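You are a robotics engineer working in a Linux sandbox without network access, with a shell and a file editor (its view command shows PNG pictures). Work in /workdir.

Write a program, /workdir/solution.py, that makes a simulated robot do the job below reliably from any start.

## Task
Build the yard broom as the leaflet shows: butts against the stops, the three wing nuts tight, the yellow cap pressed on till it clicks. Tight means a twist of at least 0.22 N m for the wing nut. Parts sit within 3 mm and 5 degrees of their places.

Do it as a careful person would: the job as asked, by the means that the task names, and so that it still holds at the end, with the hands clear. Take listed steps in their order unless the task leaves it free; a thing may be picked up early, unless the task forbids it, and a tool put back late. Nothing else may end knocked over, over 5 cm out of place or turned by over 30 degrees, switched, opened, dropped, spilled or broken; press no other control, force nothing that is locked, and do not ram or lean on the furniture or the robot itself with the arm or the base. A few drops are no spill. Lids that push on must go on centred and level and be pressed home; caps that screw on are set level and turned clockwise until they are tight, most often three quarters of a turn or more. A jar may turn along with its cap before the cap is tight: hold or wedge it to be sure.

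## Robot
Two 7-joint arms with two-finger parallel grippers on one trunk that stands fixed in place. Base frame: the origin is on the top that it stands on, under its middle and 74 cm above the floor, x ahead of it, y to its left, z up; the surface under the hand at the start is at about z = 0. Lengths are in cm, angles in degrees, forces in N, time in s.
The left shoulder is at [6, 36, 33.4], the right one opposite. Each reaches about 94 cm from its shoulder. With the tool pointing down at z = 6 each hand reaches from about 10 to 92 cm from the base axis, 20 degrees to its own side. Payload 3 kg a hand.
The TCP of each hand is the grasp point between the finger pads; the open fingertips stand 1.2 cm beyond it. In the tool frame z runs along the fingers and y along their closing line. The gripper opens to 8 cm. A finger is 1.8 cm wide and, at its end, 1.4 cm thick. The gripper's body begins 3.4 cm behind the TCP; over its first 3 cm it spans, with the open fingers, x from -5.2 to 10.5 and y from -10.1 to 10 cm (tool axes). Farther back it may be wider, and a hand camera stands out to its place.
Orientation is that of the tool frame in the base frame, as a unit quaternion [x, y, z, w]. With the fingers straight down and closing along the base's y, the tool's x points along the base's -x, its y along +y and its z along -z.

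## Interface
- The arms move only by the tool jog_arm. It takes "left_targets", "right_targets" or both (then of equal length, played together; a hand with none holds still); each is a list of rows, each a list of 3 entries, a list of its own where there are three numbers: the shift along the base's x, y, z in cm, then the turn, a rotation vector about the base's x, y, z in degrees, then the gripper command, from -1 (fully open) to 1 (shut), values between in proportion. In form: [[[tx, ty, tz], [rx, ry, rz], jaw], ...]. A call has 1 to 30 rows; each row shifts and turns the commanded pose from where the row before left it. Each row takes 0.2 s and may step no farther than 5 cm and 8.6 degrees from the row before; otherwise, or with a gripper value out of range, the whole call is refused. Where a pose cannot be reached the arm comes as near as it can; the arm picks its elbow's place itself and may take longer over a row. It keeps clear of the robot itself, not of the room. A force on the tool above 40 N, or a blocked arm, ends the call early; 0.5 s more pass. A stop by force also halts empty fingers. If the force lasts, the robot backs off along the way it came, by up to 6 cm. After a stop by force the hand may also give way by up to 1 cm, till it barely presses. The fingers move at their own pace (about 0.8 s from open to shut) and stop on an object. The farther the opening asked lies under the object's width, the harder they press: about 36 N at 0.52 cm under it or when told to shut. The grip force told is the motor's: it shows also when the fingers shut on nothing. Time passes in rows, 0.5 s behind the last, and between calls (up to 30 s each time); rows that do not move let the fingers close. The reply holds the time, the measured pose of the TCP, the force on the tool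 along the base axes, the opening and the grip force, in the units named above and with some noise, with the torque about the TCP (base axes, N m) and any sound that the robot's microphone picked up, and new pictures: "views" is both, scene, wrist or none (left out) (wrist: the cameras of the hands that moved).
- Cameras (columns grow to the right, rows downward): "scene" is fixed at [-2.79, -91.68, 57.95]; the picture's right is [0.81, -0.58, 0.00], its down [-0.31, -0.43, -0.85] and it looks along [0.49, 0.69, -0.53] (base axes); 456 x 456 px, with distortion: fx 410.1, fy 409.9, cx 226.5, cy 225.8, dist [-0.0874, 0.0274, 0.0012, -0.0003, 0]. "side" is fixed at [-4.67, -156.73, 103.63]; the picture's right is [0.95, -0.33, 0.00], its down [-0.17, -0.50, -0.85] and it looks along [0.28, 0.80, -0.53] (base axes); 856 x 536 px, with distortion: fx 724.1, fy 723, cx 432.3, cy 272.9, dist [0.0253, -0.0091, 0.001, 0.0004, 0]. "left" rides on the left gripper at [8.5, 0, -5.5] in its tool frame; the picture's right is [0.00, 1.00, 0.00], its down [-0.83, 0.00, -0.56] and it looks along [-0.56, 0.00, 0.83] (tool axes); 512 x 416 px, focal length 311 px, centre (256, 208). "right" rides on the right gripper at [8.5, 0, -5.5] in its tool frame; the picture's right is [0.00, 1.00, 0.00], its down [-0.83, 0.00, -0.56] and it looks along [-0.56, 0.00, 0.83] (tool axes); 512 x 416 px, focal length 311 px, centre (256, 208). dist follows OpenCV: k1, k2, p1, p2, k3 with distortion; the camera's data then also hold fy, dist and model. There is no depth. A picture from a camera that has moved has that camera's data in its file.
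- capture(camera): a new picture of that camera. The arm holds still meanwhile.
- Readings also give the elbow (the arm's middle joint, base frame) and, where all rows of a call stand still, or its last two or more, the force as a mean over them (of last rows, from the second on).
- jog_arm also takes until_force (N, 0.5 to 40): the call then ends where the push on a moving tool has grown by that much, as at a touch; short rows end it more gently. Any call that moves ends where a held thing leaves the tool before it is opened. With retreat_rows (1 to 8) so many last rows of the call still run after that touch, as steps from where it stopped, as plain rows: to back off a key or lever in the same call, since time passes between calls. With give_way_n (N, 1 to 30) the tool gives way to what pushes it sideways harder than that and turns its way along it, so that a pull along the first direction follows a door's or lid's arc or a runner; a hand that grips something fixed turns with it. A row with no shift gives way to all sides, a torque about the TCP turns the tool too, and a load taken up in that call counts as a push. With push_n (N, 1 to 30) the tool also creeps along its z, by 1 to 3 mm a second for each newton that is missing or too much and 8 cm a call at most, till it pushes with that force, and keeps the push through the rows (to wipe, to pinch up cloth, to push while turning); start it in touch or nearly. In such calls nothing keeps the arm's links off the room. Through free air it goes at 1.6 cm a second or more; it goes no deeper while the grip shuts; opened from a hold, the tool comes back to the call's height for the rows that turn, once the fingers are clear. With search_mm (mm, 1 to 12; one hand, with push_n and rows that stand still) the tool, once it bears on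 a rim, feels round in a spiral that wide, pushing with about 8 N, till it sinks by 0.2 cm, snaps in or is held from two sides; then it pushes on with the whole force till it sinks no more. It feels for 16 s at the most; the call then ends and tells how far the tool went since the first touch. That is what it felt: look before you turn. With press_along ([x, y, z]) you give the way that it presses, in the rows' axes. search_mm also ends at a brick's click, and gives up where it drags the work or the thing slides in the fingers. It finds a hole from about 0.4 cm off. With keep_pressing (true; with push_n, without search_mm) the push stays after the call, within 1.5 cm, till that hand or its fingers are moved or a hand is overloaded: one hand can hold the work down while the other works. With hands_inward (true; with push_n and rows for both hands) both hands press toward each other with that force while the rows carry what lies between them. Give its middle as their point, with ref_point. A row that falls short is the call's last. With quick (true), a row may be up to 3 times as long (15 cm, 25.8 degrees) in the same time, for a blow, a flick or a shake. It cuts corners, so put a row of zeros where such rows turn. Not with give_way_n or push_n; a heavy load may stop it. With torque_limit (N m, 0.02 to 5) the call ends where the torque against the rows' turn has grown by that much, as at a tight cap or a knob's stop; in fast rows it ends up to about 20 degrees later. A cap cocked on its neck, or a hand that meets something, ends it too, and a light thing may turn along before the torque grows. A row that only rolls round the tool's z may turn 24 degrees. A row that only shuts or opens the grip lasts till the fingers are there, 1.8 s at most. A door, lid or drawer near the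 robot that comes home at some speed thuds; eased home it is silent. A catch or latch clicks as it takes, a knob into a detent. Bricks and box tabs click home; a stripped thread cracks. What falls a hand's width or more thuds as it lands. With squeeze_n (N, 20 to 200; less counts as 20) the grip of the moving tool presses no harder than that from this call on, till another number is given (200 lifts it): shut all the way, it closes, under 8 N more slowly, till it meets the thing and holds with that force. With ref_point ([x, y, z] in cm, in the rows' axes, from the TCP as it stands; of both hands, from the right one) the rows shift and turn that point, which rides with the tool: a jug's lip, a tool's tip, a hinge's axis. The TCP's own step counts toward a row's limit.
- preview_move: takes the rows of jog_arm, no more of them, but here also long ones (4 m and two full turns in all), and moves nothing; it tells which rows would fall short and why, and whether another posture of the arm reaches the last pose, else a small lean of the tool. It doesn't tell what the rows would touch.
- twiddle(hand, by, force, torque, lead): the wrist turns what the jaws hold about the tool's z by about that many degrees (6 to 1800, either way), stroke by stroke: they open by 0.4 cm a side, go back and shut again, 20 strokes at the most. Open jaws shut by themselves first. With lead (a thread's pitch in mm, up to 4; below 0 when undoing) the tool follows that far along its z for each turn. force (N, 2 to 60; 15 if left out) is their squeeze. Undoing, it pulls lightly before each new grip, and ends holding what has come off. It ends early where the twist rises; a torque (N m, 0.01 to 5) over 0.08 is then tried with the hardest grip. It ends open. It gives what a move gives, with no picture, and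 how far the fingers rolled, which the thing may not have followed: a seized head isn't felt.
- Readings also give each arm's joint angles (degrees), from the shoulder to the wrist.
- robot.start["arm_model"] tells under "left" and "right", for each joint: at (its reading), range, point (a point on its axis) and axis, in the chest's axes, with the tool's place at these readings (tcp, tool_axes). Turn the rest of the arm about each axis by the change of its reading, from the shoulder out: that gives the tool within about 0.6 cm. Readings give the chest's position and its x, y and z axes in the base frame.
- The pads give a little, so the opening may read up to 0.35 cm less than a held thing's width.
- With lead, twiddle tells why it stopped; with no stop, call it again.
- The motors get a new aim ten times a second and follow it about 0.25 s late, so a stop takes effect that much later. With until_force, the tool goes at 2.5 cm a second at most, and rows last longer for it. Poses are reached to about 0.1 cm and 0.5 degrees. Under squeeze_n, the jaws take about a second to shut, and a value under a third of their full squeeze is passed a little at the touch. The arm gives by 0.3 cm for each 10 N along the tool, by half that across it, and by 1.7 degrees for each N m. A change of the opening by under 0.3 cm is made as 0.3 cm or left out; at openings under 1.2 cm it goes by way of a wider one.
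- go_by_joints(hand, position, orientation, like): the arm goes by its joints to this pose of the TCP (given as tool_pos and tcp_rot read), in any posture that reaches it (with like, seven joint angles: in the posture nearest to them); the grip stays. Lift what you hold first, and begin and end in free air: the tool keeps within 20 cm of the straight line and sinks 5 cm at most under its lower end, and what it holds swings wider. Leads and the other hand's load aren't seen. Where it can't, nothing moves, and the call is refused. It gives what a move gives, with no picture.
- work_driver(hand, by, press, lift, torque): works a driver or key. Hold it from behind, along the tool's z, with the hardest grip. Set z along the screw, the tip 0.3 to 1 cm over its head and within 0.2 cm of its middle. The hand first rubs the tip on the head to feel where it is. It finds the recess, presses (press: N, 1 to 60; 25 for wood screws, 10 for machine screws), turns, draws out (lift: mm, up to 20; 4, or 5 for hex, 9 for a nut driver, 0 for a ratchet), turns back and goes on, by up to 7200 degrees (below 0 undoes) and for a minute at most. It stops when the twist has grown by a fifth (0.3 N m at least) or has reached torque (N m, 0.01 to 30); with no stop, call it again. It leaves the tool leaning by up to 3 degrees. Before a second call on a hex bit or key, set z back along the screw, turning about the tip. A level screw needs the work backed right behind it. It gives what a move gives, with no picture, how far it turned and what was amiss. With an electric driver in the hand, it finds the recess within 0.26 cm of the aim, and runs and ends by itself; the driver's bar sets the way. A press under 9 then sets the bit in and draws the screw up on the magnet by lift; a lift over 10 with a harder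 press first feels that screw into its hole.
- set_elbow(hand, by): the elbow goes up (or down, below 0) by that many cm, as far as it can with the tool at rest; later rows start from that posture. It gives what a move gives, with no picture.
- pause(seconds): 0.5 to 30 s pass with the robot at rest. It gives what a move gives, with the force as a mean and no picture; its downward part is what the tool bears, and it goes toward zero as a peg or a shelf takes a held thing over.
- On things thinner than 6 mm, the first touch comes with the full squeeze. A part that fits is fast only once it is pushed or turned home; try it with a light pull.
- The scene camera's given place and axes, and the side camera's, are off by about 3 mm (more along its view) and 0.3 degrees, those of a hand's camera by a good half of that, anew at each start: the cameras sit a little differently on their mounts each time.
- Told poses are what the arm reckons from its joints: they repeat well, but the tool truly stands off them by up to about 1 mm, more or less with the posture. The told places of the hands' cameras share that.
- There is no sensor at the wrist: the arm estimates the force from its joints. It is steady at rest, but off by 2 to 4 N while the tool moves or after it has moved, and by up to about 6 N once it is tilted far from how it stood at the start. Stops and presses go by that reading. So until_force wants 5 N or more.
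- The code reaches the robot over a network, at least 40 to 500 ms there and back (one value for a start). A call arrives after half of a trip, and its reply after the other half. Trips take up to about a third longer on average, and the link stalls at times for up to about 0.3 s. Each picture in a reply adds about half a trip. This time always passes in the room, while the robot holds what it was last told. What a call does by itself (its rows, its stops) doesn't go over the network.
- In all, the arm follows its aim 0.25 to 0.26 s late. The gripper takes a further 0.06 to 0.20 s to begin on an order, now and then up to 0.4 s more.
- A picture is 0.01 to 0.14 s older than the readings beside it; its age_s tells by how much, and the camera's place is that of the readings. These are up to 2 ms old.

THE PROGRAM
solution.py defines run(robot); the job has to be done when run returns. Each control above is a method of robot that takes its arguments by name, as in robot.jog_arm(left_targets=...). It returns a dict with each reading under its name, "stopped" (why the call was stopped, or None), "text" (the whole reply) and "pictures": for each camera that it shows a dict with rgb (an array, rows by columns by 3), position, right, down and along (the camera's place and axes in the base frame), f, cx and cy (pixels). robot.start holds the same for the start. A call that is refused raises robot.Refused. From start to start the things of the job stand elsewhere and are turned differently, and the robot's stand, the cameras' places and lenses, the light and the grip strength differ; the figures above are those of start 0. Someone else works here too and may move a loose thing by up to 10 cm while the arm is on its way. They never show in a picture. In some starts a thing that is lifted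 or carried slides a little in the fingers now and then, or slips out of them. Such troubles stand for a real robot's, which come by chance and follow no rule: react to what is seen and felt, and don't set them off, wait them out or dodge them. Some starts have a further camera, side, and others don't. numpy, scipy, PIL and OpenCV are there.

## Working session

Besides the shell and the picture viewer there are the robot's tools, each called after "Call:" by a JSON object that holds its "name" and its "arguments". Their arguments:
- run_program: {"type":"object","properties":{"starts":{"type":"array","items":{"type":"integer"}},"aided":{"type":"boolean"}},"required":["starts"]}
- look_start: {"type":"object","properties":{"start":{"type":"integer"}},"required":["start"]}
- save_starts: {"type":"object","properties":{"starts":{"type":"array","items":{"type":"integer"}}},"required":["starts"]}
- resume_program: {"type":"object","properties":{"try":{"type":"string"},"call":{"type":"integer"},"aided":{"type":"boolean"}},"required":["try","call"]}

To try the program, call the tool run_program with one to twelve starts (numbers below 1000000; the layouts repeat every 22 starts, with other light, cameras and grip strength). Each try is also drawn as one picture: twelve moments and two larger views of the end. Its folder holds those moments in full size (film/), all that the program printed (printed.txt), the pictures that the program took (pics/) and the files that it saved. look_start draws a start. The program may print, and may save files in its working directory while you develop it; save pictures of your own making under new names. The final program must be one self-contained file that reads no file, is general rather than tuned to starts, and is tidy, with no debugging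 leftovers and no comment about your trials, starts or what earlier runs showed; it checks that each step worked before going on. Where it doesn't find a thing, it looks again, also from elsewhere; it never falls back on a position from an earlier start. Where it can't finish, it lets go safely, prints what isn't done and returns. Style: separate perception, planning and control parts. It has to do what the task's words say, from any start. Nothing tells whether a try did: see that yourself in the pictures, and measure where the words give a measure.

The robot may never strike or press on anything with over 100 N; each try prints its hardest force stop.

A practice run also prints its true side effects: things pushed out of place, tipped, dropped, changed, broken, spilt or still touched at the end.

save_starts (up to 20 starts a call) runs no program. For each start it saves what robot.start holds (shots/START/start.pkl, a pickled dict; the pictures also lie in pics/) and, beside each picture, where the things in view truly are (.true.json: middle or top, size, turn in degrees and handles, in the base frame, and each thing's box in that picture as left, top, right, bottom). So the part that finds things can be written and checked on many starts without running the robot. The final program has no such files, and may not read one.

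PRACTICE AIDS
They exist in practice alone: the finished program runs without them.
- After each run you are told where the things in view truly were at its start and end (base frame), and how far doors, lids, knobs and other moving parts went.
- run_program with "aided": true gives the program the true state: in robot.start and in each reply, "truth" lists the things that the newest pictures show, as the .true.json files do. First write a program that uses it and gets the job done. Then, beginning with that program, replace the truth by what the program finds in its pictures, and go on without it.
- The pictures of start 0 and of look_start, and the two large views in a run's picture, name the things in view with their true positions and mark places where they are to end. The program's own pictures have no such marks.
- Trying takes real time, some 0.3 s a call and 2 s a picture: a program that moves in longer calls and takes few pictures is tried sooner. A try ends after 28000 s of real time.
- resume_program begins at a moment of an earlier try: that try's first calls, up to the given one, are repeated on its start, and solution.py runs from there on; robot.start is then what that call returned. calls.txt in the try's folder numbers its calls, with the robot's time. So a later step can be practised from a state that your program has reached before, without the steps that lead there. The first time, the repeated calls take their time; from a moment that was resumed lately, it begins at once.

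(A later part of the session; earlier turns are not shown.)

```bash
cd /workdir && sed -n 401,800p src/p40*.py
```

```text
class Workshop:
    """What is known of the table, and the plans that follow from it."""

    def __init__(self, arms):
        self.arms = arms
        self.parts = []
        self.fixtures = [Thing(ARM_BASE, Pose(arm.shoulder * (1, 1, 0))) for arm in arms]
        self.fixtures += [Thing(POLE, Pose()), Thing(WALL, Pose((87.5, 0, 0)))]
        self.site = None
        self.refused = []

    def furnish(self, tray, leaflet, wall, tips):
        """Note the fixtures. The table beyond the bundles' tips is left to the other work."""
        self.parts = []
        for arm in self.arms:
            arm.cramped = wall - arm.shoulder[1] < 42
        self.fixtures[4:] = [Thing(TRAY, tray), Thing(LEAFLET, leaflet @ Pose(R=turn(-LEAFLET_LEAN * EY))),
                             Thing(WALL, Pose.flat(0, wall, 0, 90)), Thing(OTHER_WORK, Pose((tips - 3.5) * EY))]

    def all(self, kind):
        return [thing for thing in self.parts + self.fixtures if thing.kind is kind]

    def loose(self, kind):
        return [thing for thing in self.all(kind) if not thing.seat]

    def fitted(self, kind):
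        return [thing for thing in self.all(kind) if thing.seat]

    def one(self, kind):
        return self.all(kind)[0]

    def free_seats(self, kind):
        return [seat for seat in kind.seats
                if all(np.linalg.norm((seat.p - thing.seat.p)[:2]) > 1.0 for thing in self.fitted(kind))]

    def pusher(self):
        """The arm that works at the handle's end while the other holds the head."""
        return self.arms[int(np.argmax(self.team_comforts(self.site.R[None], self.site.p[None])))]

    def turners(self, seat):
        """The arms that can give a nut in this seat half a turn at a stroke, the one with most ease first."""
        fixed, spot = Obstacles(self.fixtures), self.site(seat.p + NUT_GRIP * EZ)
        arms = [arm for arm in self.arms if all(self.allows(arm, tool_pose(spot, arm.mid_yaw(spot) + yaw), WING_CLEARANCE, fixed)
                                                for yaw in range(-90, 91, 30))]
        return sorted(arms, key=lambda arm: -min(arm.comfort(spot), 5.0))

    def team_comforts(self, axes, origins):
        """Per arm at the handle's end and per pose of the shell: how well within reach the work of both arms lies."""
        ends = [np.min([arm.comfort(axes @ (x * EX) + origins) for x in (27, 34, 41)], axis=0) + 1.5 for arm in self.arms]
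        return np.minimum(ends, [arm.comfort(axes @ (KNOB_X * EX) + origins) for arm in self.arms[::-1]])

    def obstacles(self, *but, also=()):
        return Obstacles([thing for thing in [*self.parts, *self.fixtures, *also] if thing not in but])

    def rooms(self, kind):
        """The rooms that the broom comes to fill before a thing of this kind is fitted.

        Till the shell is in place, bundles may lie where the fan will be.
        """
        last = 0 if kind is BUNDLE and self.loose(SHELL) else [step[0] for step in STEPS].index(kind)
        return [Thing(room, self.site) for room in {room.name: room for _, _, room in STEPS[:last + 1]}.values()]

    def set_site(self, pose):
        """The shell is to lie here, or lies here with all that is fitted to it."""
        self.site = pose
        for thing in self.parts:
            if thing.seat:
                thing.pose = pose @ thing.seat

    def floor(self, spot):
        """The height of what a small thing at this spot would lie on."""
        tops = [0.0]
        for thing, outline, top in ((self.one(TRAY), rectangle(*TRAY_HALF), TRAY_TOP), (self.one(COVER), OUTLINE, COVER_THICK)):
            if cv2.pointPolygonTest(np.float32(outline), tuple(thing.pose.inv()(spot)[:2]), False) > 0:
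                tops.append(thing.pose.p[2] + top)
        return max(tops)

    def floors(self, spot):
        """The heights on which a small thing near this spot may lie."""
        return {self.floor(spot + 1.5 * level(yaw)) for yaw in range(0, 360, 45)}

    def vacant(self, points):
        """Which of these points lie on no known thing but the tray."""
        leaflet = self.one(LEAFLET)
        local = leaflet.pose.inv()(points * (1, 1, 0))
        known = Obstacles([t for t in self.parts + self.fixtures if not t.lost and t.kind not in (TRAY, LEAFLET)])
        return (known.clearances(points) > 0.7) & ((local[:, 0] < -0.5) | (np.abs(local[:, 1]) > LEAFLET_HALF + 2))

    def is_new(self, kind, pose):
        """Whether a thing at this pose is none of those of its kind whose places are known."""
        return all(other.lost or np.linalg.norm(other.middle - pose(middle_of(kind))) > 1.5 for other in self.all(kind))

    def in_the_way(self, body, margin):
        return Obstacles([thing for thing in self.parts if not thing.seat]).near(body, margin)

    def site_costs(self, axes, origins):
        """Per pose of the shell: how strained the arms are there, and how much must go by way of the table."""
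        def comfort(point):
            return np.array([arm.comfort(axes @ point + origins) for arm in self.arms])

        knob, fan = KNOB_X * EX, [slot(number)(15 * EX) for number in (0, 7)]
        errands = [(self.one(BAR).middle, knob, 3.0), (self.one(COVER).pose(knob), knob, 1.5),
                   (self.one(HANDLE).pose(11 * EX), 12 * EX, 0.5)]
        errands += [(bundle.pose(15 * EX), np.mean(fan, axis=0), 0.7) for bundle in self.all(BUNDLE)]
        errands += [(washer.middle, stud, 0.7) for washer in self.all(WASHER) for stud in STUDS]
        costs = sum(cost * np.all(np.minimum(comfort(place), [[arm.comfort(source)] for arm in self.arms]) < 0.5, axis=0)
                    for source, place, cost in errands)
        alone = np.min([comfort(place).max(0) for place in (*fan, *STUDS, 12 * EX)], axis=0)
        together = self.team_comforts(axes, origins).max(0)
        return costs - 2 * np.minimum(alone, 3) - np.minimum(together, 3) + 50 * (np.minimum(alone, together) < 0)

    def roomy_sites(self):
        """The axes and origins of the shell's poses at which the broom and the hands keep clear of the fixtures."""
        fixed, axes, origins = Obstacles(self.fixtures), [], []
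        spots = GRID[(GRID[:, 0] > 20) & (GRID[:, 0] < 64) & (GRID[:, 1] % 2 == 0)]
        rooms = [(fixed.clearances(GRID, z), balls([solid._replace(high=(*solid.high[:2], solid.low[2]))
                                                    for room in kinds for solid in room.solids], 3.0))
                 for z, kinds in ((1.0, (TAIL_ROOM, LANE_ROOM, FAN_ROOM, HEAD_ROOM)), (7.0, (HAND_ROOM,)))]
        for yaw in range(2, 360, 4):
            free = spots
            for clearances, body in rooms:
                for points in np.array_split(moved(Pose.flat(0, 0, 0, yaw), body), 8):
                    free = free[np.all(clearances[grid_cells(free[:, None] + points[:, :2])] > 0.9, axis=1)]
            axes += [turn(yaw * EZ)] * len(free)
            origins += [(*spot, 0.0) for spot in free]
        return np.reshape(axes, (-1, 3, 3)), np.reshape(origins, (-1, 3))

    def likely_sites(self, count):
        """Poses for the shell, well apart, that leave room for the broom; each with its cost, best first."""
        axes, origins = self.roomy_sites()
        costs = self.site_costs(axes, origins)
        loose = Obstacles([thing for thing in self.parts if thing.kind is not SHELL])
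        head, rest = balls(HEAD_ROOM.solids, 2.5), balls(FAN_ROOM.solids + LANE_ROOM.solids + TAIL_ROOM.solids, 2.5)
        found = []
        for number in np.argsort(costs)[:min(1500, np.sum(costs < 40))]:
            pose = Pose(origins[number], axes[number])
            cost = sum(2.0 if thing.kind is BUNDLE else 1.0 for thing in loose.near(moved(pose, head), 1.0))
            found.append((costs[number] + cost + 0.3 * len(loose.near(moved(pose, rest), 0.5)), pose))
        sites = []
        for cost, pose in sorted(found, key=lambda site: site[0]):
            if all(np.linalg.norm(pose(STUDS) - other(STUDS), axis=1).max() > 4.0 for _, other in sites):
                sites.append((cost, pose))
        return sites[:count]

    def rehearse(self, site):
        """Play the whole job through in thought; tell how much has to go by way of the table."""
        shop, cost = copy.copy(self), 0.0
        shop.parts, shop.site = [copy.copy(thing) for thing in self.parts], site
        for _ in range(MOST_MOVES):
            way = shop.next_move()
            if way is None:
                return cost
            way.thing.seat = way.seat
            way.thing.pose = way.target if way.seat else way.thing.kind.rest(way.target)
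            cost += 0 if way.seat else {WASHER.name: 8.0, BAR.name: 5.0}.get(way.thing.kind.name, 0.6)
            log('   ', way.thing.kind.name, way.arm.side, 'IN' if way.seat else way.thing.middle[:2])
        raise Trouble("the plan leads nowhere")

    def choose_site(self):
        """The best of the first few likely sites at which the whole job can be done."""
        workable = []
        for cost, site in self.likely_sites(12):
            try:
                workable.append((cost + self.rehearse(site), site))
                log('site', fp(site), round(cost, 1), round(workable[-1][0], 1))
            except Trouble as trouble:
                log('site', fp(site), round(cost, 1), trouble)
                continue
            if len(workable) == 3:
                break
        if not workable:
            raise Trouble("there is no room to build the broom")
        self.site = min(workable, key=lambda choice: choice[0])[1]

    def parking_stance(self, arm):
        """High up and drawn in, turned away from the other arm as far as the wall lets it."""
        walls = Obstacles(self.all(WALL))
        for yaw in np.sign(arm.shoulder[1]) * np.arange(50, -31, -10):
            stance = np.r_[arm.shoulder[:2] + 32 * level(yaw)[:2], 42, yaw, 0, 0]
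            if not walls.near(moved(stance_pose(stance), gripper_balls(8.0)), 6.0):
                break
        return stance

    def allows(self, arm, tool, opening, obstacles, peek=0.0):
        """Whether the arm can come down to this tool pose from above."""
        if tool.R[2, 2] > -0.3 or np.linalg.norm((tool.p - arm.shoulder)[:2]) > 90:
            return False
        stance, hand = arm.stance(tool), gripper_balls(round(opening, 1))
        body, above = moved(tool, hand), [backed(stance, HOVER), backed(stance, HOVER, peek)]
        return (lowest(body) > -0.05 and arm.ease([stance, raised(stance, LIFT), *above]) > 0
                and not any(other is arm and np.all(np.abs(stance - failed) < (2, 2, 1, 12, 5, 5)) for other, failed in self.refused)
                and not obstacles.near(body, 0.1, shy=True) and not obstacles.meet_arm(arm, stance)
                and not any(obstacles.near(moved(stance_pose(up), hand), 0.9, shy=True) for up in above))

    def picks(self, thing, pose, exact=False, without=(), also=(), under=np.inf):
        """The arms and grasps, under a cost, by which a thing at this pose can be taken, were some things gone or others there."""
        obstacles = self.obstacles(thing, *without, also=also)
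        grasps = [grasp._replace(peek=grasp.peek * exact) for grasp in thing.kind.grasps(pose)
                  if grasp.cost < under and (grasp.exact or not exact)]
        return [(arm, grasp) for grasp in grasps for arm in self.arms
                if self.allows(arm, pose @ grasp.tool, grasp.opening, obstacles, grasp.peek)]

    def effort(self, way):
        """What a transfer costs: a poor grasp, much turning, a strained arm."""
        start, goal = (way.arm.stance(end @ way.grasp.tool) for end in (way.thing.pose, way.target))
        return way.grasp.cost + abs(goal[3] - start[3]) / 60 - min(way.arm.ease([start, goal]), 6.0)

    def fittings(self, thing, picks, seats):
        """The transfers by which these picks go on into these seats."""
        fixed = Obstacles(self.fixtures)
        arms = self.turners(seats[0]) if thing.kind is NUT else [self.pusher()] if thing.kind in (GRIP, CAP) else self.arms
        return (Transfer(thing, arm, grasp, self.site @ seat, seat) for arm, grasp in picks if arm in arms
                for seat in seats if self.allows(arm, self.site @ seat @ grasp.tool, grasp.opening, fixed))

    def fitters(self, thing, seats):
        """The arms that can put a thing in one of these seats."""
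        grasps = [grasp for grasp in thing.kind.grasps(self.site @ seats[0]) if grasp.exact]
        return [arm for arm in self.arms if any(self.fittings(thing, [(arm, grasp) for grasp in grasps], seats))]

    def deliveries(self, thing, seats):
        """The ways to bring a thing to one of these seats, best first."""
        return sorted(self.fittings(thing, self.picks(thing, thing.pose, exact=True), seats), key=self.effort)

    def parkings(self, thing, picks, takers):
        """Ways to set a thing down clear of all else and of the broom, best within reach of one of the takers."""
        others = self.obstacles(thing)
        room = np.min([others.clearances(GRID) - 1.6, Obstacles(self.rooms(thing.kind)).clearances(GRID) - 2.0,
                       GRID[:, 0] - 12.0, 78.0 - GRID[:, 0]], axis=0)
        spots = GRID[(room > 0) & np.all(GRID % 2 == 0, axis=1)]
        spots = np.column_stack([spots, np.zeros(len(spots))])
        reach = np.max([arm.comfort(spots) for arm in takers], axis=0)
        base = np.linalg.norm(spots - thing.middle, axis=1) / 10 - np.minimum(reach, 0) * 2 - np.minimum(reach, 8) / 3
        body, choices = balls(thing.kind.solids, 2.5), []
        for number, (arm, grasp) in enumerate(picks[:12]):
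            for spin in range(-180, 180, 15):
                tool = tool_pose((0, 0, 0), arm.stance(thing.pose @ grasp.tool)[3] + spin, grasp.put)
                target = tool @ grasp.tool.inv()
                height = 0.08 - min(lowest(moved(target, body)), -lowest_corner(grasp.put))
                target = target.shifted(height * EZ - target(middle_of(thing.kind)) * (1, 1, 0))
                tool, footprint = target @ grasp.tool, moved(target, body)
                need = footprint[:, 3] + 6.0 * (footprint[:, 2] > 6)
                spare = np.min(room[grid_cells(spots[:, None, :2] + footprint[:, :2])] - need, axis=1)
                free = spots[spare > 0]
                if not len(free):
                    continue
                stances = arm.stance(tool) + np.column_stack([free, np.zeros_like(free)])
                ease = np.minimum(arm.eases(stances), arm.eases(raised(stances, LIFT)))
                costs = ((base - np.minimum(spare, 2.5))[spare > 0] + grasp.cost + number / 4 + abs(spin) / 60
                         - np.minimum(ease, 4) / 2 + 1000 * (ease <= 0))
                for rank in range(8):
                    best = np.argmin(costs)
                    if costs[best] < 500:
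                        choices.append((costs[best] + rank, arm, grasp, target.shifted(free[best])))
                    costs[np.linalg.norm(free - free[best], axis=1) < 5.0] += 1000
        for _, arm, grasp, target in sorted(choices, key=lambda choice: choice[0]):
            if self.allows(arm, target @ grasp.tool, grasp.opening, others):
                yield Transfer(thing, arm, grasp, target)

    def side_step(self, thing, seats=None):
        """A move of a thing to where it can be fitted from, or at least nearer to that; None if there is none.

        Without seats it must go in any case, and any place will do from which it can be taken again.
        """
        wanted, rooms = seats or self.free_seats(thing.kind), self.rooms(thing.kind)
        takers = self.fitters(thing, wanted) or self.arms
        picks = sorted(self.picks(thing, thing.pose), key=lambda pick: self.effort(Transfer(thing, *pick, thing.pose)))

        def merit(pose):
            if any(self.fittings(thing, self.picks(thing, pose, exact=True, also=rooms), wanted)):
                return 3
            arms = [arm for arm, _ in self.picks(thing, pose, also=rooms, under=LAST_RESORT)]
            return bool(arms) + any(arm in takers for arm in arms)

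        best = (merit(thing.pose) if seats else 0, None)
        for count, way in enumerate(itertools.islice(self.parkings(thing, picks, takers) if picks else (), 150)):
            best = max(best, (merit(thing.kind.rest(way.target)), way), key=lambda choice: choice[0])
            if best[0] == 3 or best[1] and (count > 60 or way.grasp.cost >= LAST_RESORT and best[0] == 2):
                break
        return best[1]

    def make_way(self, things, seats=None):
        """A side step of one of these things or, failing that, of a thing that keeps the hands from one."""
        blockers = (other for thing in things for other in self.parts if other is not thing and not other.seat
                    and len(self.picks(thing, thing.pose, without=[other])) > len(self.picks(thing, thing.pose)))
        for way in itertools.chain((self.side_step(thing, seats) for thing in things), map(self.side_step, blockers)):
            if way:
                return way
        raise Trouble(f"the {things[0].kind.name} cannot be moved")

    def next_bundle(self):
        """A move toward filling the groove that has least in its way, best with a bundle that is in the way."""
        body = balls(BUNDLE.solids)
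        blocked = {seat: self.in_the_way(moved(self.site @ seat, body), 2.0) for seat in self.free_seats(BUNDLE)}
        seat = min(blocked, key=lambda s: len(blocked[s]) - 0.9 * any(thing.kind is BUNDLE for thing in blocked[s]))
        bundles = sorted([thing for thing in blocked[seat] if thing.kind is BUNDLE] or self.loose(BUNDLE),
                         key=lambda bundle: -sum(bundle in things for things in blocked.values()))
        if any(thing is not bundles[0] for thing in blocked[seat]):
            return self.make_way([t for t in blocked[seat] if t.kind is not BUNDLE] or bundles[::-1])
        ways = (way for bundle in bundles for way in self.deliveries(bundle, [seat]))
        return next(ways, None) or self.make_way(bundles, [seat])

    def hemmed_in(self):
        """The parts that can be taken now, but not once the broom has grown beside them."""
        for thing in self.parts:
            rooms = self.rooms(thing.kind) if thing.kind in (WASHER, NUT, GRIP, CAP) else self.rooms(SHELL)
            if (thing.kind is not SHELL and Obstacles(rooms).near(thing.body, 10.0) and self.picks(thing, thing.pose)
                    and not self.picks(thing, thing.pose, also=rooms)):
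                yield thing

    def next_part(self, kind, room):
        """A move toward filling the seat of this kind that the fewest loose parts can get to."""
        blockers = [t for t in self.in_the_way(moved(self.site, balls(room.solids)), 1.0) if t.kind is not kind]
        if blockers:
            return self.make_way(blockers)
        if kind is SHELL:
            for way in filter(None, map(self.side_step, self.hemmed_in())):
                return way
        groups = [list(seats) for _, seats in itertools.groupby(self.free_seats(kind), lambda seat: tuple(seat.p))]
        seats, ways = min(((seats, [way for thing in self.loose(kind) for way in self.deliveries(thing, seats)])
                           for seats in groups), key=lambda choice: len({way.thing for way in choice[1]}))
        if not ways:
            return self.make_way(self.loose(kind), seats)
        return min(ways, key=self.effort)

    def next_move(self):
        """The transfer that the job calls for next. A standing grip is laid down early, lest it be knocked over."""
        grip = self.one(GRIP)
        if is_upright(grip.pose, 0) and self.picks(grip, grip.pose, under=LAST_RESORT):
            way = self.side_step(grip)
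            if way and way.grasp.cost < LAST_RESORT:
                return way
        for kind, _, room in STEPS:
            if self.loose(kind):
                return self.next_bundle() if kind is BUNDLE else self.next_part(kind, room)
        return None

    def routes(self, arm, start, goal, opening, load, obstacles):
        """Ways from one stance to another, clear of the obstacles: up, across, by a hub if need be, down."""
        hand = gripper_balls(round(opening, 1))

        def clear(stances, margin):
            stances = np.vstack([stances[:1]] + [between(a, b, 2.5, 6.0) for a, b in zip(stances, stances[1:])])
            if arm.ease(stances[1:]) < min(0.0, arm.ease(start) - 1.0) or obstacles.meet_arm(arm, stances[1:]):
                return False
            axes = stance_axes(stances)
            for body, shy in ((load, False), (hand, True)):
                if body is not None:
                    points = (body[:, :3] @ axes.transpose(0, 2, 1) + stances[:, None, :3]).reshape(-1, 3)
                    swept = np.column_stack([points, np.tile(body[:, 3], len(stances))])
                    if lowest(swept) < min(margin, 0.5) or obstacles.near(swept, margin, shy):
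                        return False
            return True

        first, last = (end * (1, 1, 1, 1, 0, 0) for end in (start, goal))
        crossings = [[start, goal], [start, first, last, goal]]
        for x, y in itertools.product(range(30, 62, 6), range(-48, 84, 8)):
            turns = [np.array([x, y, 0, yaw, 0, 0]) for yaw in (start[3], (start[3] + goal[3]) / 2, goal[3])]
            crossings += [[start, turns[1], goal], [start, *turns[::2], goal], [start, first, *turns[::2], last, goal]]
        choices = [(rise + 3 * len(way) + np.linalg.norm(np.diff(np.array(way)[:, :2], axis=0), axis=1).sum(), rise, way)
                   for way in crossings for rise in (0, 3, 7, 12, 20, 30)]
        for _, rise, way in sorted(choices, key=lambda choice: choice[0])[:400]:
            way = np.array(way)
            way[:, 2] = np.maximum(way[:, 2], min(start[2], goal[2]) + rise)
            if clear(way, 0.8):
                yield [*way, goal]

    def lookouts(self):
        """Spots from over which the whole of the work's part of the table can be seen."""
        first, last = self.one(OTHER_WORK).pose.p[1] + 12, self.all(WALL)[-1].pose.p[1] - 18
        return np.array(list(itertools.product((30, 54), np.linspace(first, last, 5))))

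    def viewpoints(self, arm, eye, near):
        """Stances that put the hand camera at this place, looking down; those like a given stance first."""
        tools = [tool_pose(eye, near[3] + yaw, -20) @ Pose(-CAMERA_MOUNT.p) for yaw in range(0, 360, 20)]
        stances = [arm.stance(tool) for tool in tools if self.allows(arm, tool, 8.0, self.obstacles())]
        return sorted(stances, key=lambda s: abs(s[3] - near[3]) / 30 - min(arm.ease(s), 4.0))
```

```bash
cd /workdir && cat src/p50*.py src/p60*.py
```

```text
# ======================================================================================
# Control
# ======================================================================================

class Hand:
    """One arm with its gripper and its camera. It keeps the last readings and knows its load."""

    def __init__(self, robot, arm):
        self.robot, self.arm, self.side = robot, arm, arm.side
        self.camera = Camera()
        self.bias = np.zeros(3)
        self.opening = 8.0
        self.load = self.held = self.seen = self.grasp = self.source = None
        self.read(robot.start)

    def read(self, reply):
        mine = {key[len(self.side) + 1:]: value for key, value in reply.items() if key.startswith(self.side)}
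        self.tool = Pose(mine["tool_pos"] + self.bias, Rotation.from_quat(mine["tcp_rot"]).as_matrix())
        self.width, self.force, self.moment = mine["width"], np.array(mine["wrist_force"]), np.array(mine["moment"])
        self.stopped, self.reply = reply["stopped"], reply
        if self.load:
            self.load.pose = self.tool @ self.held

    @property
    def stance(self):
        return self.arm.stance(self.tool)

    def path(self, stances, step=4.5, angle=8.0):
        """The stances, a row apart, that lead from where the tool is through these."""
        path = [self.stance]
        for stance in stances:
            path.extend(between(path[-1], stance, step, angle))
        return path[1:]

    def rows(self, stances, step=4.9, angle=8.5):
        poses = [stance_pose(stance) for stance in [self.stance, *self.path(stances, step, angle)]]
        return [self.row(b.p - a.p, turn_vector(b.R @ a.R.T)) for a, b in zip(poses, poses[1:])]

    def row(self, shift=(0, 0, 0), spin=(0, 0, 0)):
        return [[float(x) for x in shift], [float(x) for x in spin], float(np.clip(1 - self.opening / 4, -1, 1))]

    def jog(self, rows, **options):
        self.read(self.robot.jog_arm(**{self.side + "_targets": rows}, **options))

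    def reaches(self, stances):
        """Ask the robot whether the arm gets through these stances."""
        reply = self.robot.preview_move(**{self.side + "_targets": self.rows(stances, 40.0, 40.0)[:30]})
        return not reply.get(self.side + " hand would fall short")

    def square(self):
        """The elbow drifts sideways as the arm moves about; bring it back while the tool stays."""
        joints = self.reply[self.side + "_joint angles"]
        if abs(joints[2]) > (8 if self.arm.cramped else 25) and self.tool.p[2] > 7.0:
            with contextlib.suppress(self.robot.Refused):
                self.read(self.robot.go_by_joints(
                    hand=self.side, position=self.reply[self.side + "_tool_pos"],
                    orientation=self.reply[self.side + "_tcp_rot"],
                    like=[float(angle) for angle in self.arm.squared(self.stance, joints)]))

    def move(self, *stances, step=4.5):
        """Go through free air; beside a wall in short legs, so that the elbow cannot drift into it."""
        path, size = self.path(stances, step), 4 if self.arm.cramped else 28
        for first in range(0, len(path), size):
            leg = path[first:first + size]
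            self.square()
            self.jog(self.rows(leg))
            if self.stopped or np.linalg.norm(leg[-1][:3] - self.tool.p) > 1.0:
                raise Trouble(f"the {self.side} arm was held up: {self.stopped or 'out of reach'}")

    def settle(self, stance, within=0.12, points=((0, 0, 0),)):
        """Bring these points of the tool right over their places at a stance.

        The joints stick in small steps, so the tool is lifted a little and comes down anew till it is there.
        """
        goal = stance_pose(stance)
        for attempt in range(16):
            if np.linalg.norm((goal(points) - self.tool(points)) * (1, 1, 0.3), axis=1).max() < within + 0.003 * attempt:
                return
            self.jog([self.row(goal.p - self.tool.p + 0.8 * EZ, turn_vector(goal.R @ self.tool.R.T)), self.row()]
                     + [self.row(-drop * EZ) for drop in (0.4, 0.25, 0.15)])

    def feel(self, shift, force=6.0, step=0.3):
        """Shift the tool slowly; tell whether something was met on the way."""
        count = int(np.clip(np.ceil(np.linalg.norm(shift) / step), 1, 30))
        self.jog([self.row(shift / count)] * count, until_force=force)
        return bool(self.stopped)

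    def sink(self, height, force=6.0, step=0.3):
        return self.feel((height - self.tool.p[2]) * EZ, force, step)

    def roll(self, angle, step, still=0, **options):
        """Turn the upright tool about itself, then stand still for some rows; tell whether it was stopped."""
        count = int(np.ceil(abs(angle) / step))
        self.jog([self.row(spin=angle / count * EZ)] * count + [self.row()] * still, **options)
        return bool(self.stopped)

    def open(self, opening):
        self.opening, self.load = opening, None
        self.jog([self.row()])

    def shut(self):
        self.opening = 0.0
        self.jog([self.row()])

    def hold(self, thing, held):
        self.load, self.held = thing, held
        thing.pose = self.tool @ held

    def placing(self, pose):
        """The stance that puts the load at this pose."""
        return self.arm.stance(pose @ self.held.inv())

    def grips(self, width):
        return -0.55 < self.width - width < 0.35

    def withdraw(self):
        """Straight up from among the things, then back along the tool."""
        up = raised(self.stance, LIFT)
        self.move(up, backed(up, HOVER - LIFT), step=2.5)

    def picture(self):
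        self.jog([self.row()], views="wrist")
        return self.reply["pictures"][self.side]

    def look(self):
        """Take a picture, and from now on count the tool's place as that picture does."""
        view = View(self.picture(), self.camera, self.width)
        self.bias += view.tool.p - self.tool.p
        self.read(self.reply)
        return view


class Handler:
    """Finds, takes, carries and sets down things with both hands, and checks each of these."""

    def __init__(self, robot):
        start = robot.start
        arms = [Arm(side, start["arm_model"][side], start["chest position"]) for side in ("left", "right")]
        self.robot, self.hands, self.shop = robot, [Hand(robot, arm) for arm in arms], Workshop(arms)

    def hand(self, arm):
        return self.hands[self.shop.arms.index(arm)]

    def other(self, hand):
        return self.hands[1 - self.hands.index(hand)]

    def travel(self, hand, goal, then=()):
        """Bring a hand to a stance by a clear route, from which it can also go on through those of then."""
        load = moved(hand.held, balls(hand.load.kind.solids)) if hand.load else None
        things = [thing for thing in self.shop.parts + self.shop.fixtures if thing is not hand.load]
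        obstacles = Obstacles(things + [Thing(IDLE_HAND, self.other(hand).tool)])
        for route in itertools.islice(self.shop.routes(hand.arm, hand.stance, goal, hand.opening, load, obstacles), 8):
            if hand.reaches([*route, *then]):
                hand.move(*route, step=3.5 if hand.load else 4.8)
                return
        raise NoWay(f"the {hand.side} hand has no clear way")

    def park(self, hand):
        stance = self.shop.parking_stance(hand.arm)
        if np.linalg.norm(hand.tool.p - stance[:3]) > 2.0:
            self.travel(hand, stance)

    def bring(self, hand, goal, then=()):
        self.park(self.other(hand))
        self.travel(hand, goal, then)

    def survey(self, tour):
        """Pictures of the table from high up, as near these places as the arms get, with the cameras calibrated."""
        pictures = {hand: [] for hand in self.hands}
        for side, x, y, pitch, roll in tour:
            hand = self.hands[side]
            hand.jog(hand.rows([np.array([x, y, 36, 0, pitch, roll], float)]))
            if pitch < -20:
                pictures[hand].append(hand.picture())
        for hand in self.hands:
            calibrate(hand.camera, pictures[hand], hand.width)
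        return [View(picture, hand.camera, hand.width) for hand in self.hands for picture in pictures[hand]]

    def look_down(self, point, height, hand=None):
        """A view from straight over a point, by this hand or else by the one that gets there more easily."""
        eye = np.r_[point[:2], height]
        for hand in [hand] if hand else sorted(self.hands, key=lambda h: abs(np.linalg.norm(eye - h.arm.shoulder) - 48)):
            hand.opening = 8.0
            for stance in self.shop.viewpoints(hand.arm, eye, hand.stance)[:3]:
                try:
                    self.bring(hand, stance)
                    return hand.look()
                except NoWay:
                    continue
        raise NoWay("no hand can look there")

    def look_closely(self, spot):
        """A view of a spot from as near as a hand can get; None where none can."""
        for height, shift in itertools.product((17, 22, 28), ((0, 0), (-5, 0), (5, 0), (-9, 0))):
            try:
                return self.look_down(spot[:2] + shift, height)
            except NoWay:
                continue

    def sightings(self, kind, views, examined):
        """The poses at which these views show things of a kind that are not yet accounted for.

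        Washers and nuts show only as specks from afar, so each new speck gets a close look.
        """
        if kind is not WASHER and kind is not NUT:
            yield from (pose for pose in kind.find(views) if self.shop.is_new(kind, pose))
            return
        for spot in find_specks(views, self.shop.vacant):
            if all(np.linalg.norm(spot - other) > 2.0 for other in examined):
                examined.append(spot)
                view = self.look_closely(spot)
                fits = [kind.find(spot, floor, [view]) for floor in self.shop.floors(spot) if view]
                log('speck', spot, [(fp(fit.pose), round(fit.share, 2), fit.seen) for fit in fits])
                yield from (pose for pose in good(fits, 0.5)[:1] if self.shop.is_new(kind, pose))

    def search(self, kind, near):
        """Look for a thing: over a place, round about that, and then all over the table."""
        about = [near[:2] + 12 * level(yaw)[:2] for yaw in (90, 270, 0, 180)]
        views, examined = [], []
        for point in [near, *about, *sorted(self.shop.lookouts(), key=lambda spot: np.linalg.norm(spot - near[:2]))]:
            try:
                views.append(self.look_down(point, 36))
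            except NoWay:
                continue
            for pose in self.sightings(kind, views[-3:], examined):
                log('found', kind.name, fp(pose))
                return pose
        raise Trouble(f"a {kind.name} is not to be found")

    def find_again(self, thing):
        thing.lost, thing.seat = True, None
        pose = self.search(thing.kind, thing.middle)
        if thing.kind is GRIP and pose.R[:, 0] @ thing.pose.R[:, 0] < 0 and not is_upright(pose, 0):
            pose = half_turned(pose, GRIP_LENGTH)
        thing.pose, thing.lost = pose, False

    def refit(self, thing, view, slack=ON_TABLE):
        """Correct a thing's pose from a close view; tell whether it is still there."""
        if thing.kind is WASHER or thing.kind is NUT:
            fit = thing.kind.find(thing.middle, self.shop.floor(thing.middle), [view])
            if thing.kind is WASHER or fit.pose.R[:, 0] @ thing.pose.R[:, 0] < 0:
                fit = fit._replace(pose=Pose(fit.pose.p, thing.pose.R) if thing.kind is WASHER else half_turned(fit.pose))
        else:
            fit = fit_pose(thing.kind.shape, thing.pose, [view], slack, (14, 9, 6, 4, 3, 2, 1.5), Pose(thing.middle))
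        log('refit', thing.kind.name, fp(thing.pose), '->', fp(fit.pose), round(fit.share, 2), fit.seen)
        if fit.share > 0.45:
            thing.pose = fit.pose
        return fit.share > 0.45

    def top_view(self, hand, thing):
        """A view of a thing from where the hand is or, if that is too slanting to measure by, from above."""
        if unit((hand.tool @ CAMERA_MOUNT).p - thing.middle)[2] < 0.6 and not is_upright(thing.pose, 0):
            with contextlib.suppress(NoWay):
                return self.look_down(thing.middle, 17, hand)
        return hand.look()

    def confirm(self, thing, view):
        if not self.refit(thing, view):
            thing.lost = True
            raise Trouble(f"the {thing.kind.name} is not where it was")

    def reach_for(self, hand, thing, grasp):
        """Look at a thing from close by, bring the fingers round it and shut them."""
        hand.opening = grasp.opening
        goal = hand.arm.stance(thing.pose @ grasp.tool)
        self.bring(hand, backed(goal, HOVER, grasp.peek), [backed(goal, HOVER), goal])
        before = thing.pose
        self.confirm(thing, self.top_view(hand, thing))
        if thing.pose.R[:, 2] @ before.R[:, 2] < 0.8:
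            raise Trouble(f"the {thing.kind.name} does not lie as it did")
        hand.opening, goal = grasp.opening, hand.arm.stance(thing.pose @ grasp.tool)
        along = stance_axes(goal)[:, 2]
        if abs(goal[4] - hand.stance[4]) > 5 or abs(goal[3] - hand.stance[3]) > 10:
            self.travel(hand, backed(goal, HOVER), [goal])
        hand.move(backed(goal, HOVER), backed(goal, LIFT))
        hand.settle(backed(goal, LIFT), 0.06 if thing.kind is WASHER or thing.kind is NUT else 0.12)
        if hand.feel(along * (goal[2] - hand.tool.p[2]) / along[2], 8.0, 0.5) and hand.tool.p[2] > goal[2] + 0.3:
            thing.lost = not thing.seat
            raise Trouble(f"the fingers met something over the {thing.kind.name}")
        hand.shut()
        log('width', hand.width, 'expected', grasp.width)
        if not hand.grips(grasp.width):
            thing.lost = not thing.seat
            raise Trouble(f"the fingers missed the {thing.kind.name}")

    def take(self, way):
        thing, hand, grasp = way.thing, self.hand(way.arm), way.grasp
        self.reach_for(hand, thing, grasp)
        off = (hand.tool.inv() @ thing.pose @ grasp.tool).p
        hand.hold(thing, grasp.tool.inv().shifted(off * (1, 0, 1)))
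        hand.grasp, hand.source = grasp, hand.tool
        hand.seen = self.see_load(hand) if thing.kind is BUNDLE and grasp.peek else hand.held
        hand.withdraw()
        return hand

    def see_load(self, hand):
        """How the load sits in the fingers, by the hand's camera."""
        kind = hand.load.kind
        slack = (0.5, 0.05, 0.15, {HANDLE.name: 8, COVER.name: 2}.get(kind.name, 0.3), 1.0 if kind is BUNDLE else 3.0, 0.5)
        fit = fit_pose(kind.shape, hand.load.pose, [hand.look()], slack, (20, 14, 9, 6, 4, 3, 2, 1.5), hand.tool)
        held = hand.tool.inv() @ fit.pose
        change = held @ hand.held.inv()
        log('in hand', kind.name, change.p, turn_vector(change.R), round(fit.share, 2), fit.seen)
        if fit.share < 0.3 or not hand.grips(hand.grasp.width):
            raise Trouble(f"the {kind.name} is not in the fingers as it was taken")
        return held

    def check_load(self, hand):
        """Allow for what the load has slid in the fingers; tell by how much it has turned.

        Small parts are measured better before they are taken, so there only a clear slip counts.
        """
        seen = self.see_load(hand)
        change = seen @ hand.seen.inv()
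        turned = np.linalg.norm(turn_vector(change.R))
        if hand.load.kind not in (WASHER, NUT) or np.linalg.norm(seen.p - hand.seen.p) > 0.18 or turned > 4.0:
            hand.seen = seen
            hand.hold(hand.load, change @ hand.held)
        return turned

    def set_down(self, hand, tool):
        """Let the load go with the tool at this pose, and see where it came to rest."""
        thing, goal = hand.load, hand.arm.stance(tool)
        self.bring(hand, backed(raised(goal, LIFT), HOVER - LIFT), [goal])
        hand.move(raised(goal, LIFT), raised(goal, 1.5), step=2.5)
        hand.sink(goal[2])
        hand.open(hand.grasp.opening)
        if lowest(thing.body) < 0.6:
            thing.pose = thing.kind.rest(thing.pose)
        hand.move(backed(hand.stance, LIFT), backed(hand.stance, HOVER), step=2.5)
        if not self.refit(thing, self.top_view(hand, thing)):
            self.find_again(thing)

    def transfer(self, way):
        self.set_down(self.take(way), way.target @ way.grasp.tool)

    def free_hands(self):
        """Put back what the hands hold, and draw them off."""
        for hand in self.hands:
            hand.jog([hand.row()])
            if hand.load and not hand.grips(hand.grasp.width):
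                hand.load.lost, hand.load = True, None
            if not hand.load and hand.opening < hand.width + 0.3:
                hand.open(min(hand.width + 1.2, 8.0))
            if hand.tool.p[2] < 12:
                hand.withdraw()
        for hand in self.hands:
            if hand.load:
                self.set_down(hand, hand.source)

    def recover(self):
        self.free_hands()
        for thing in self.shop.parts:
            if thing.lost:
                self.find_again(thing)
```

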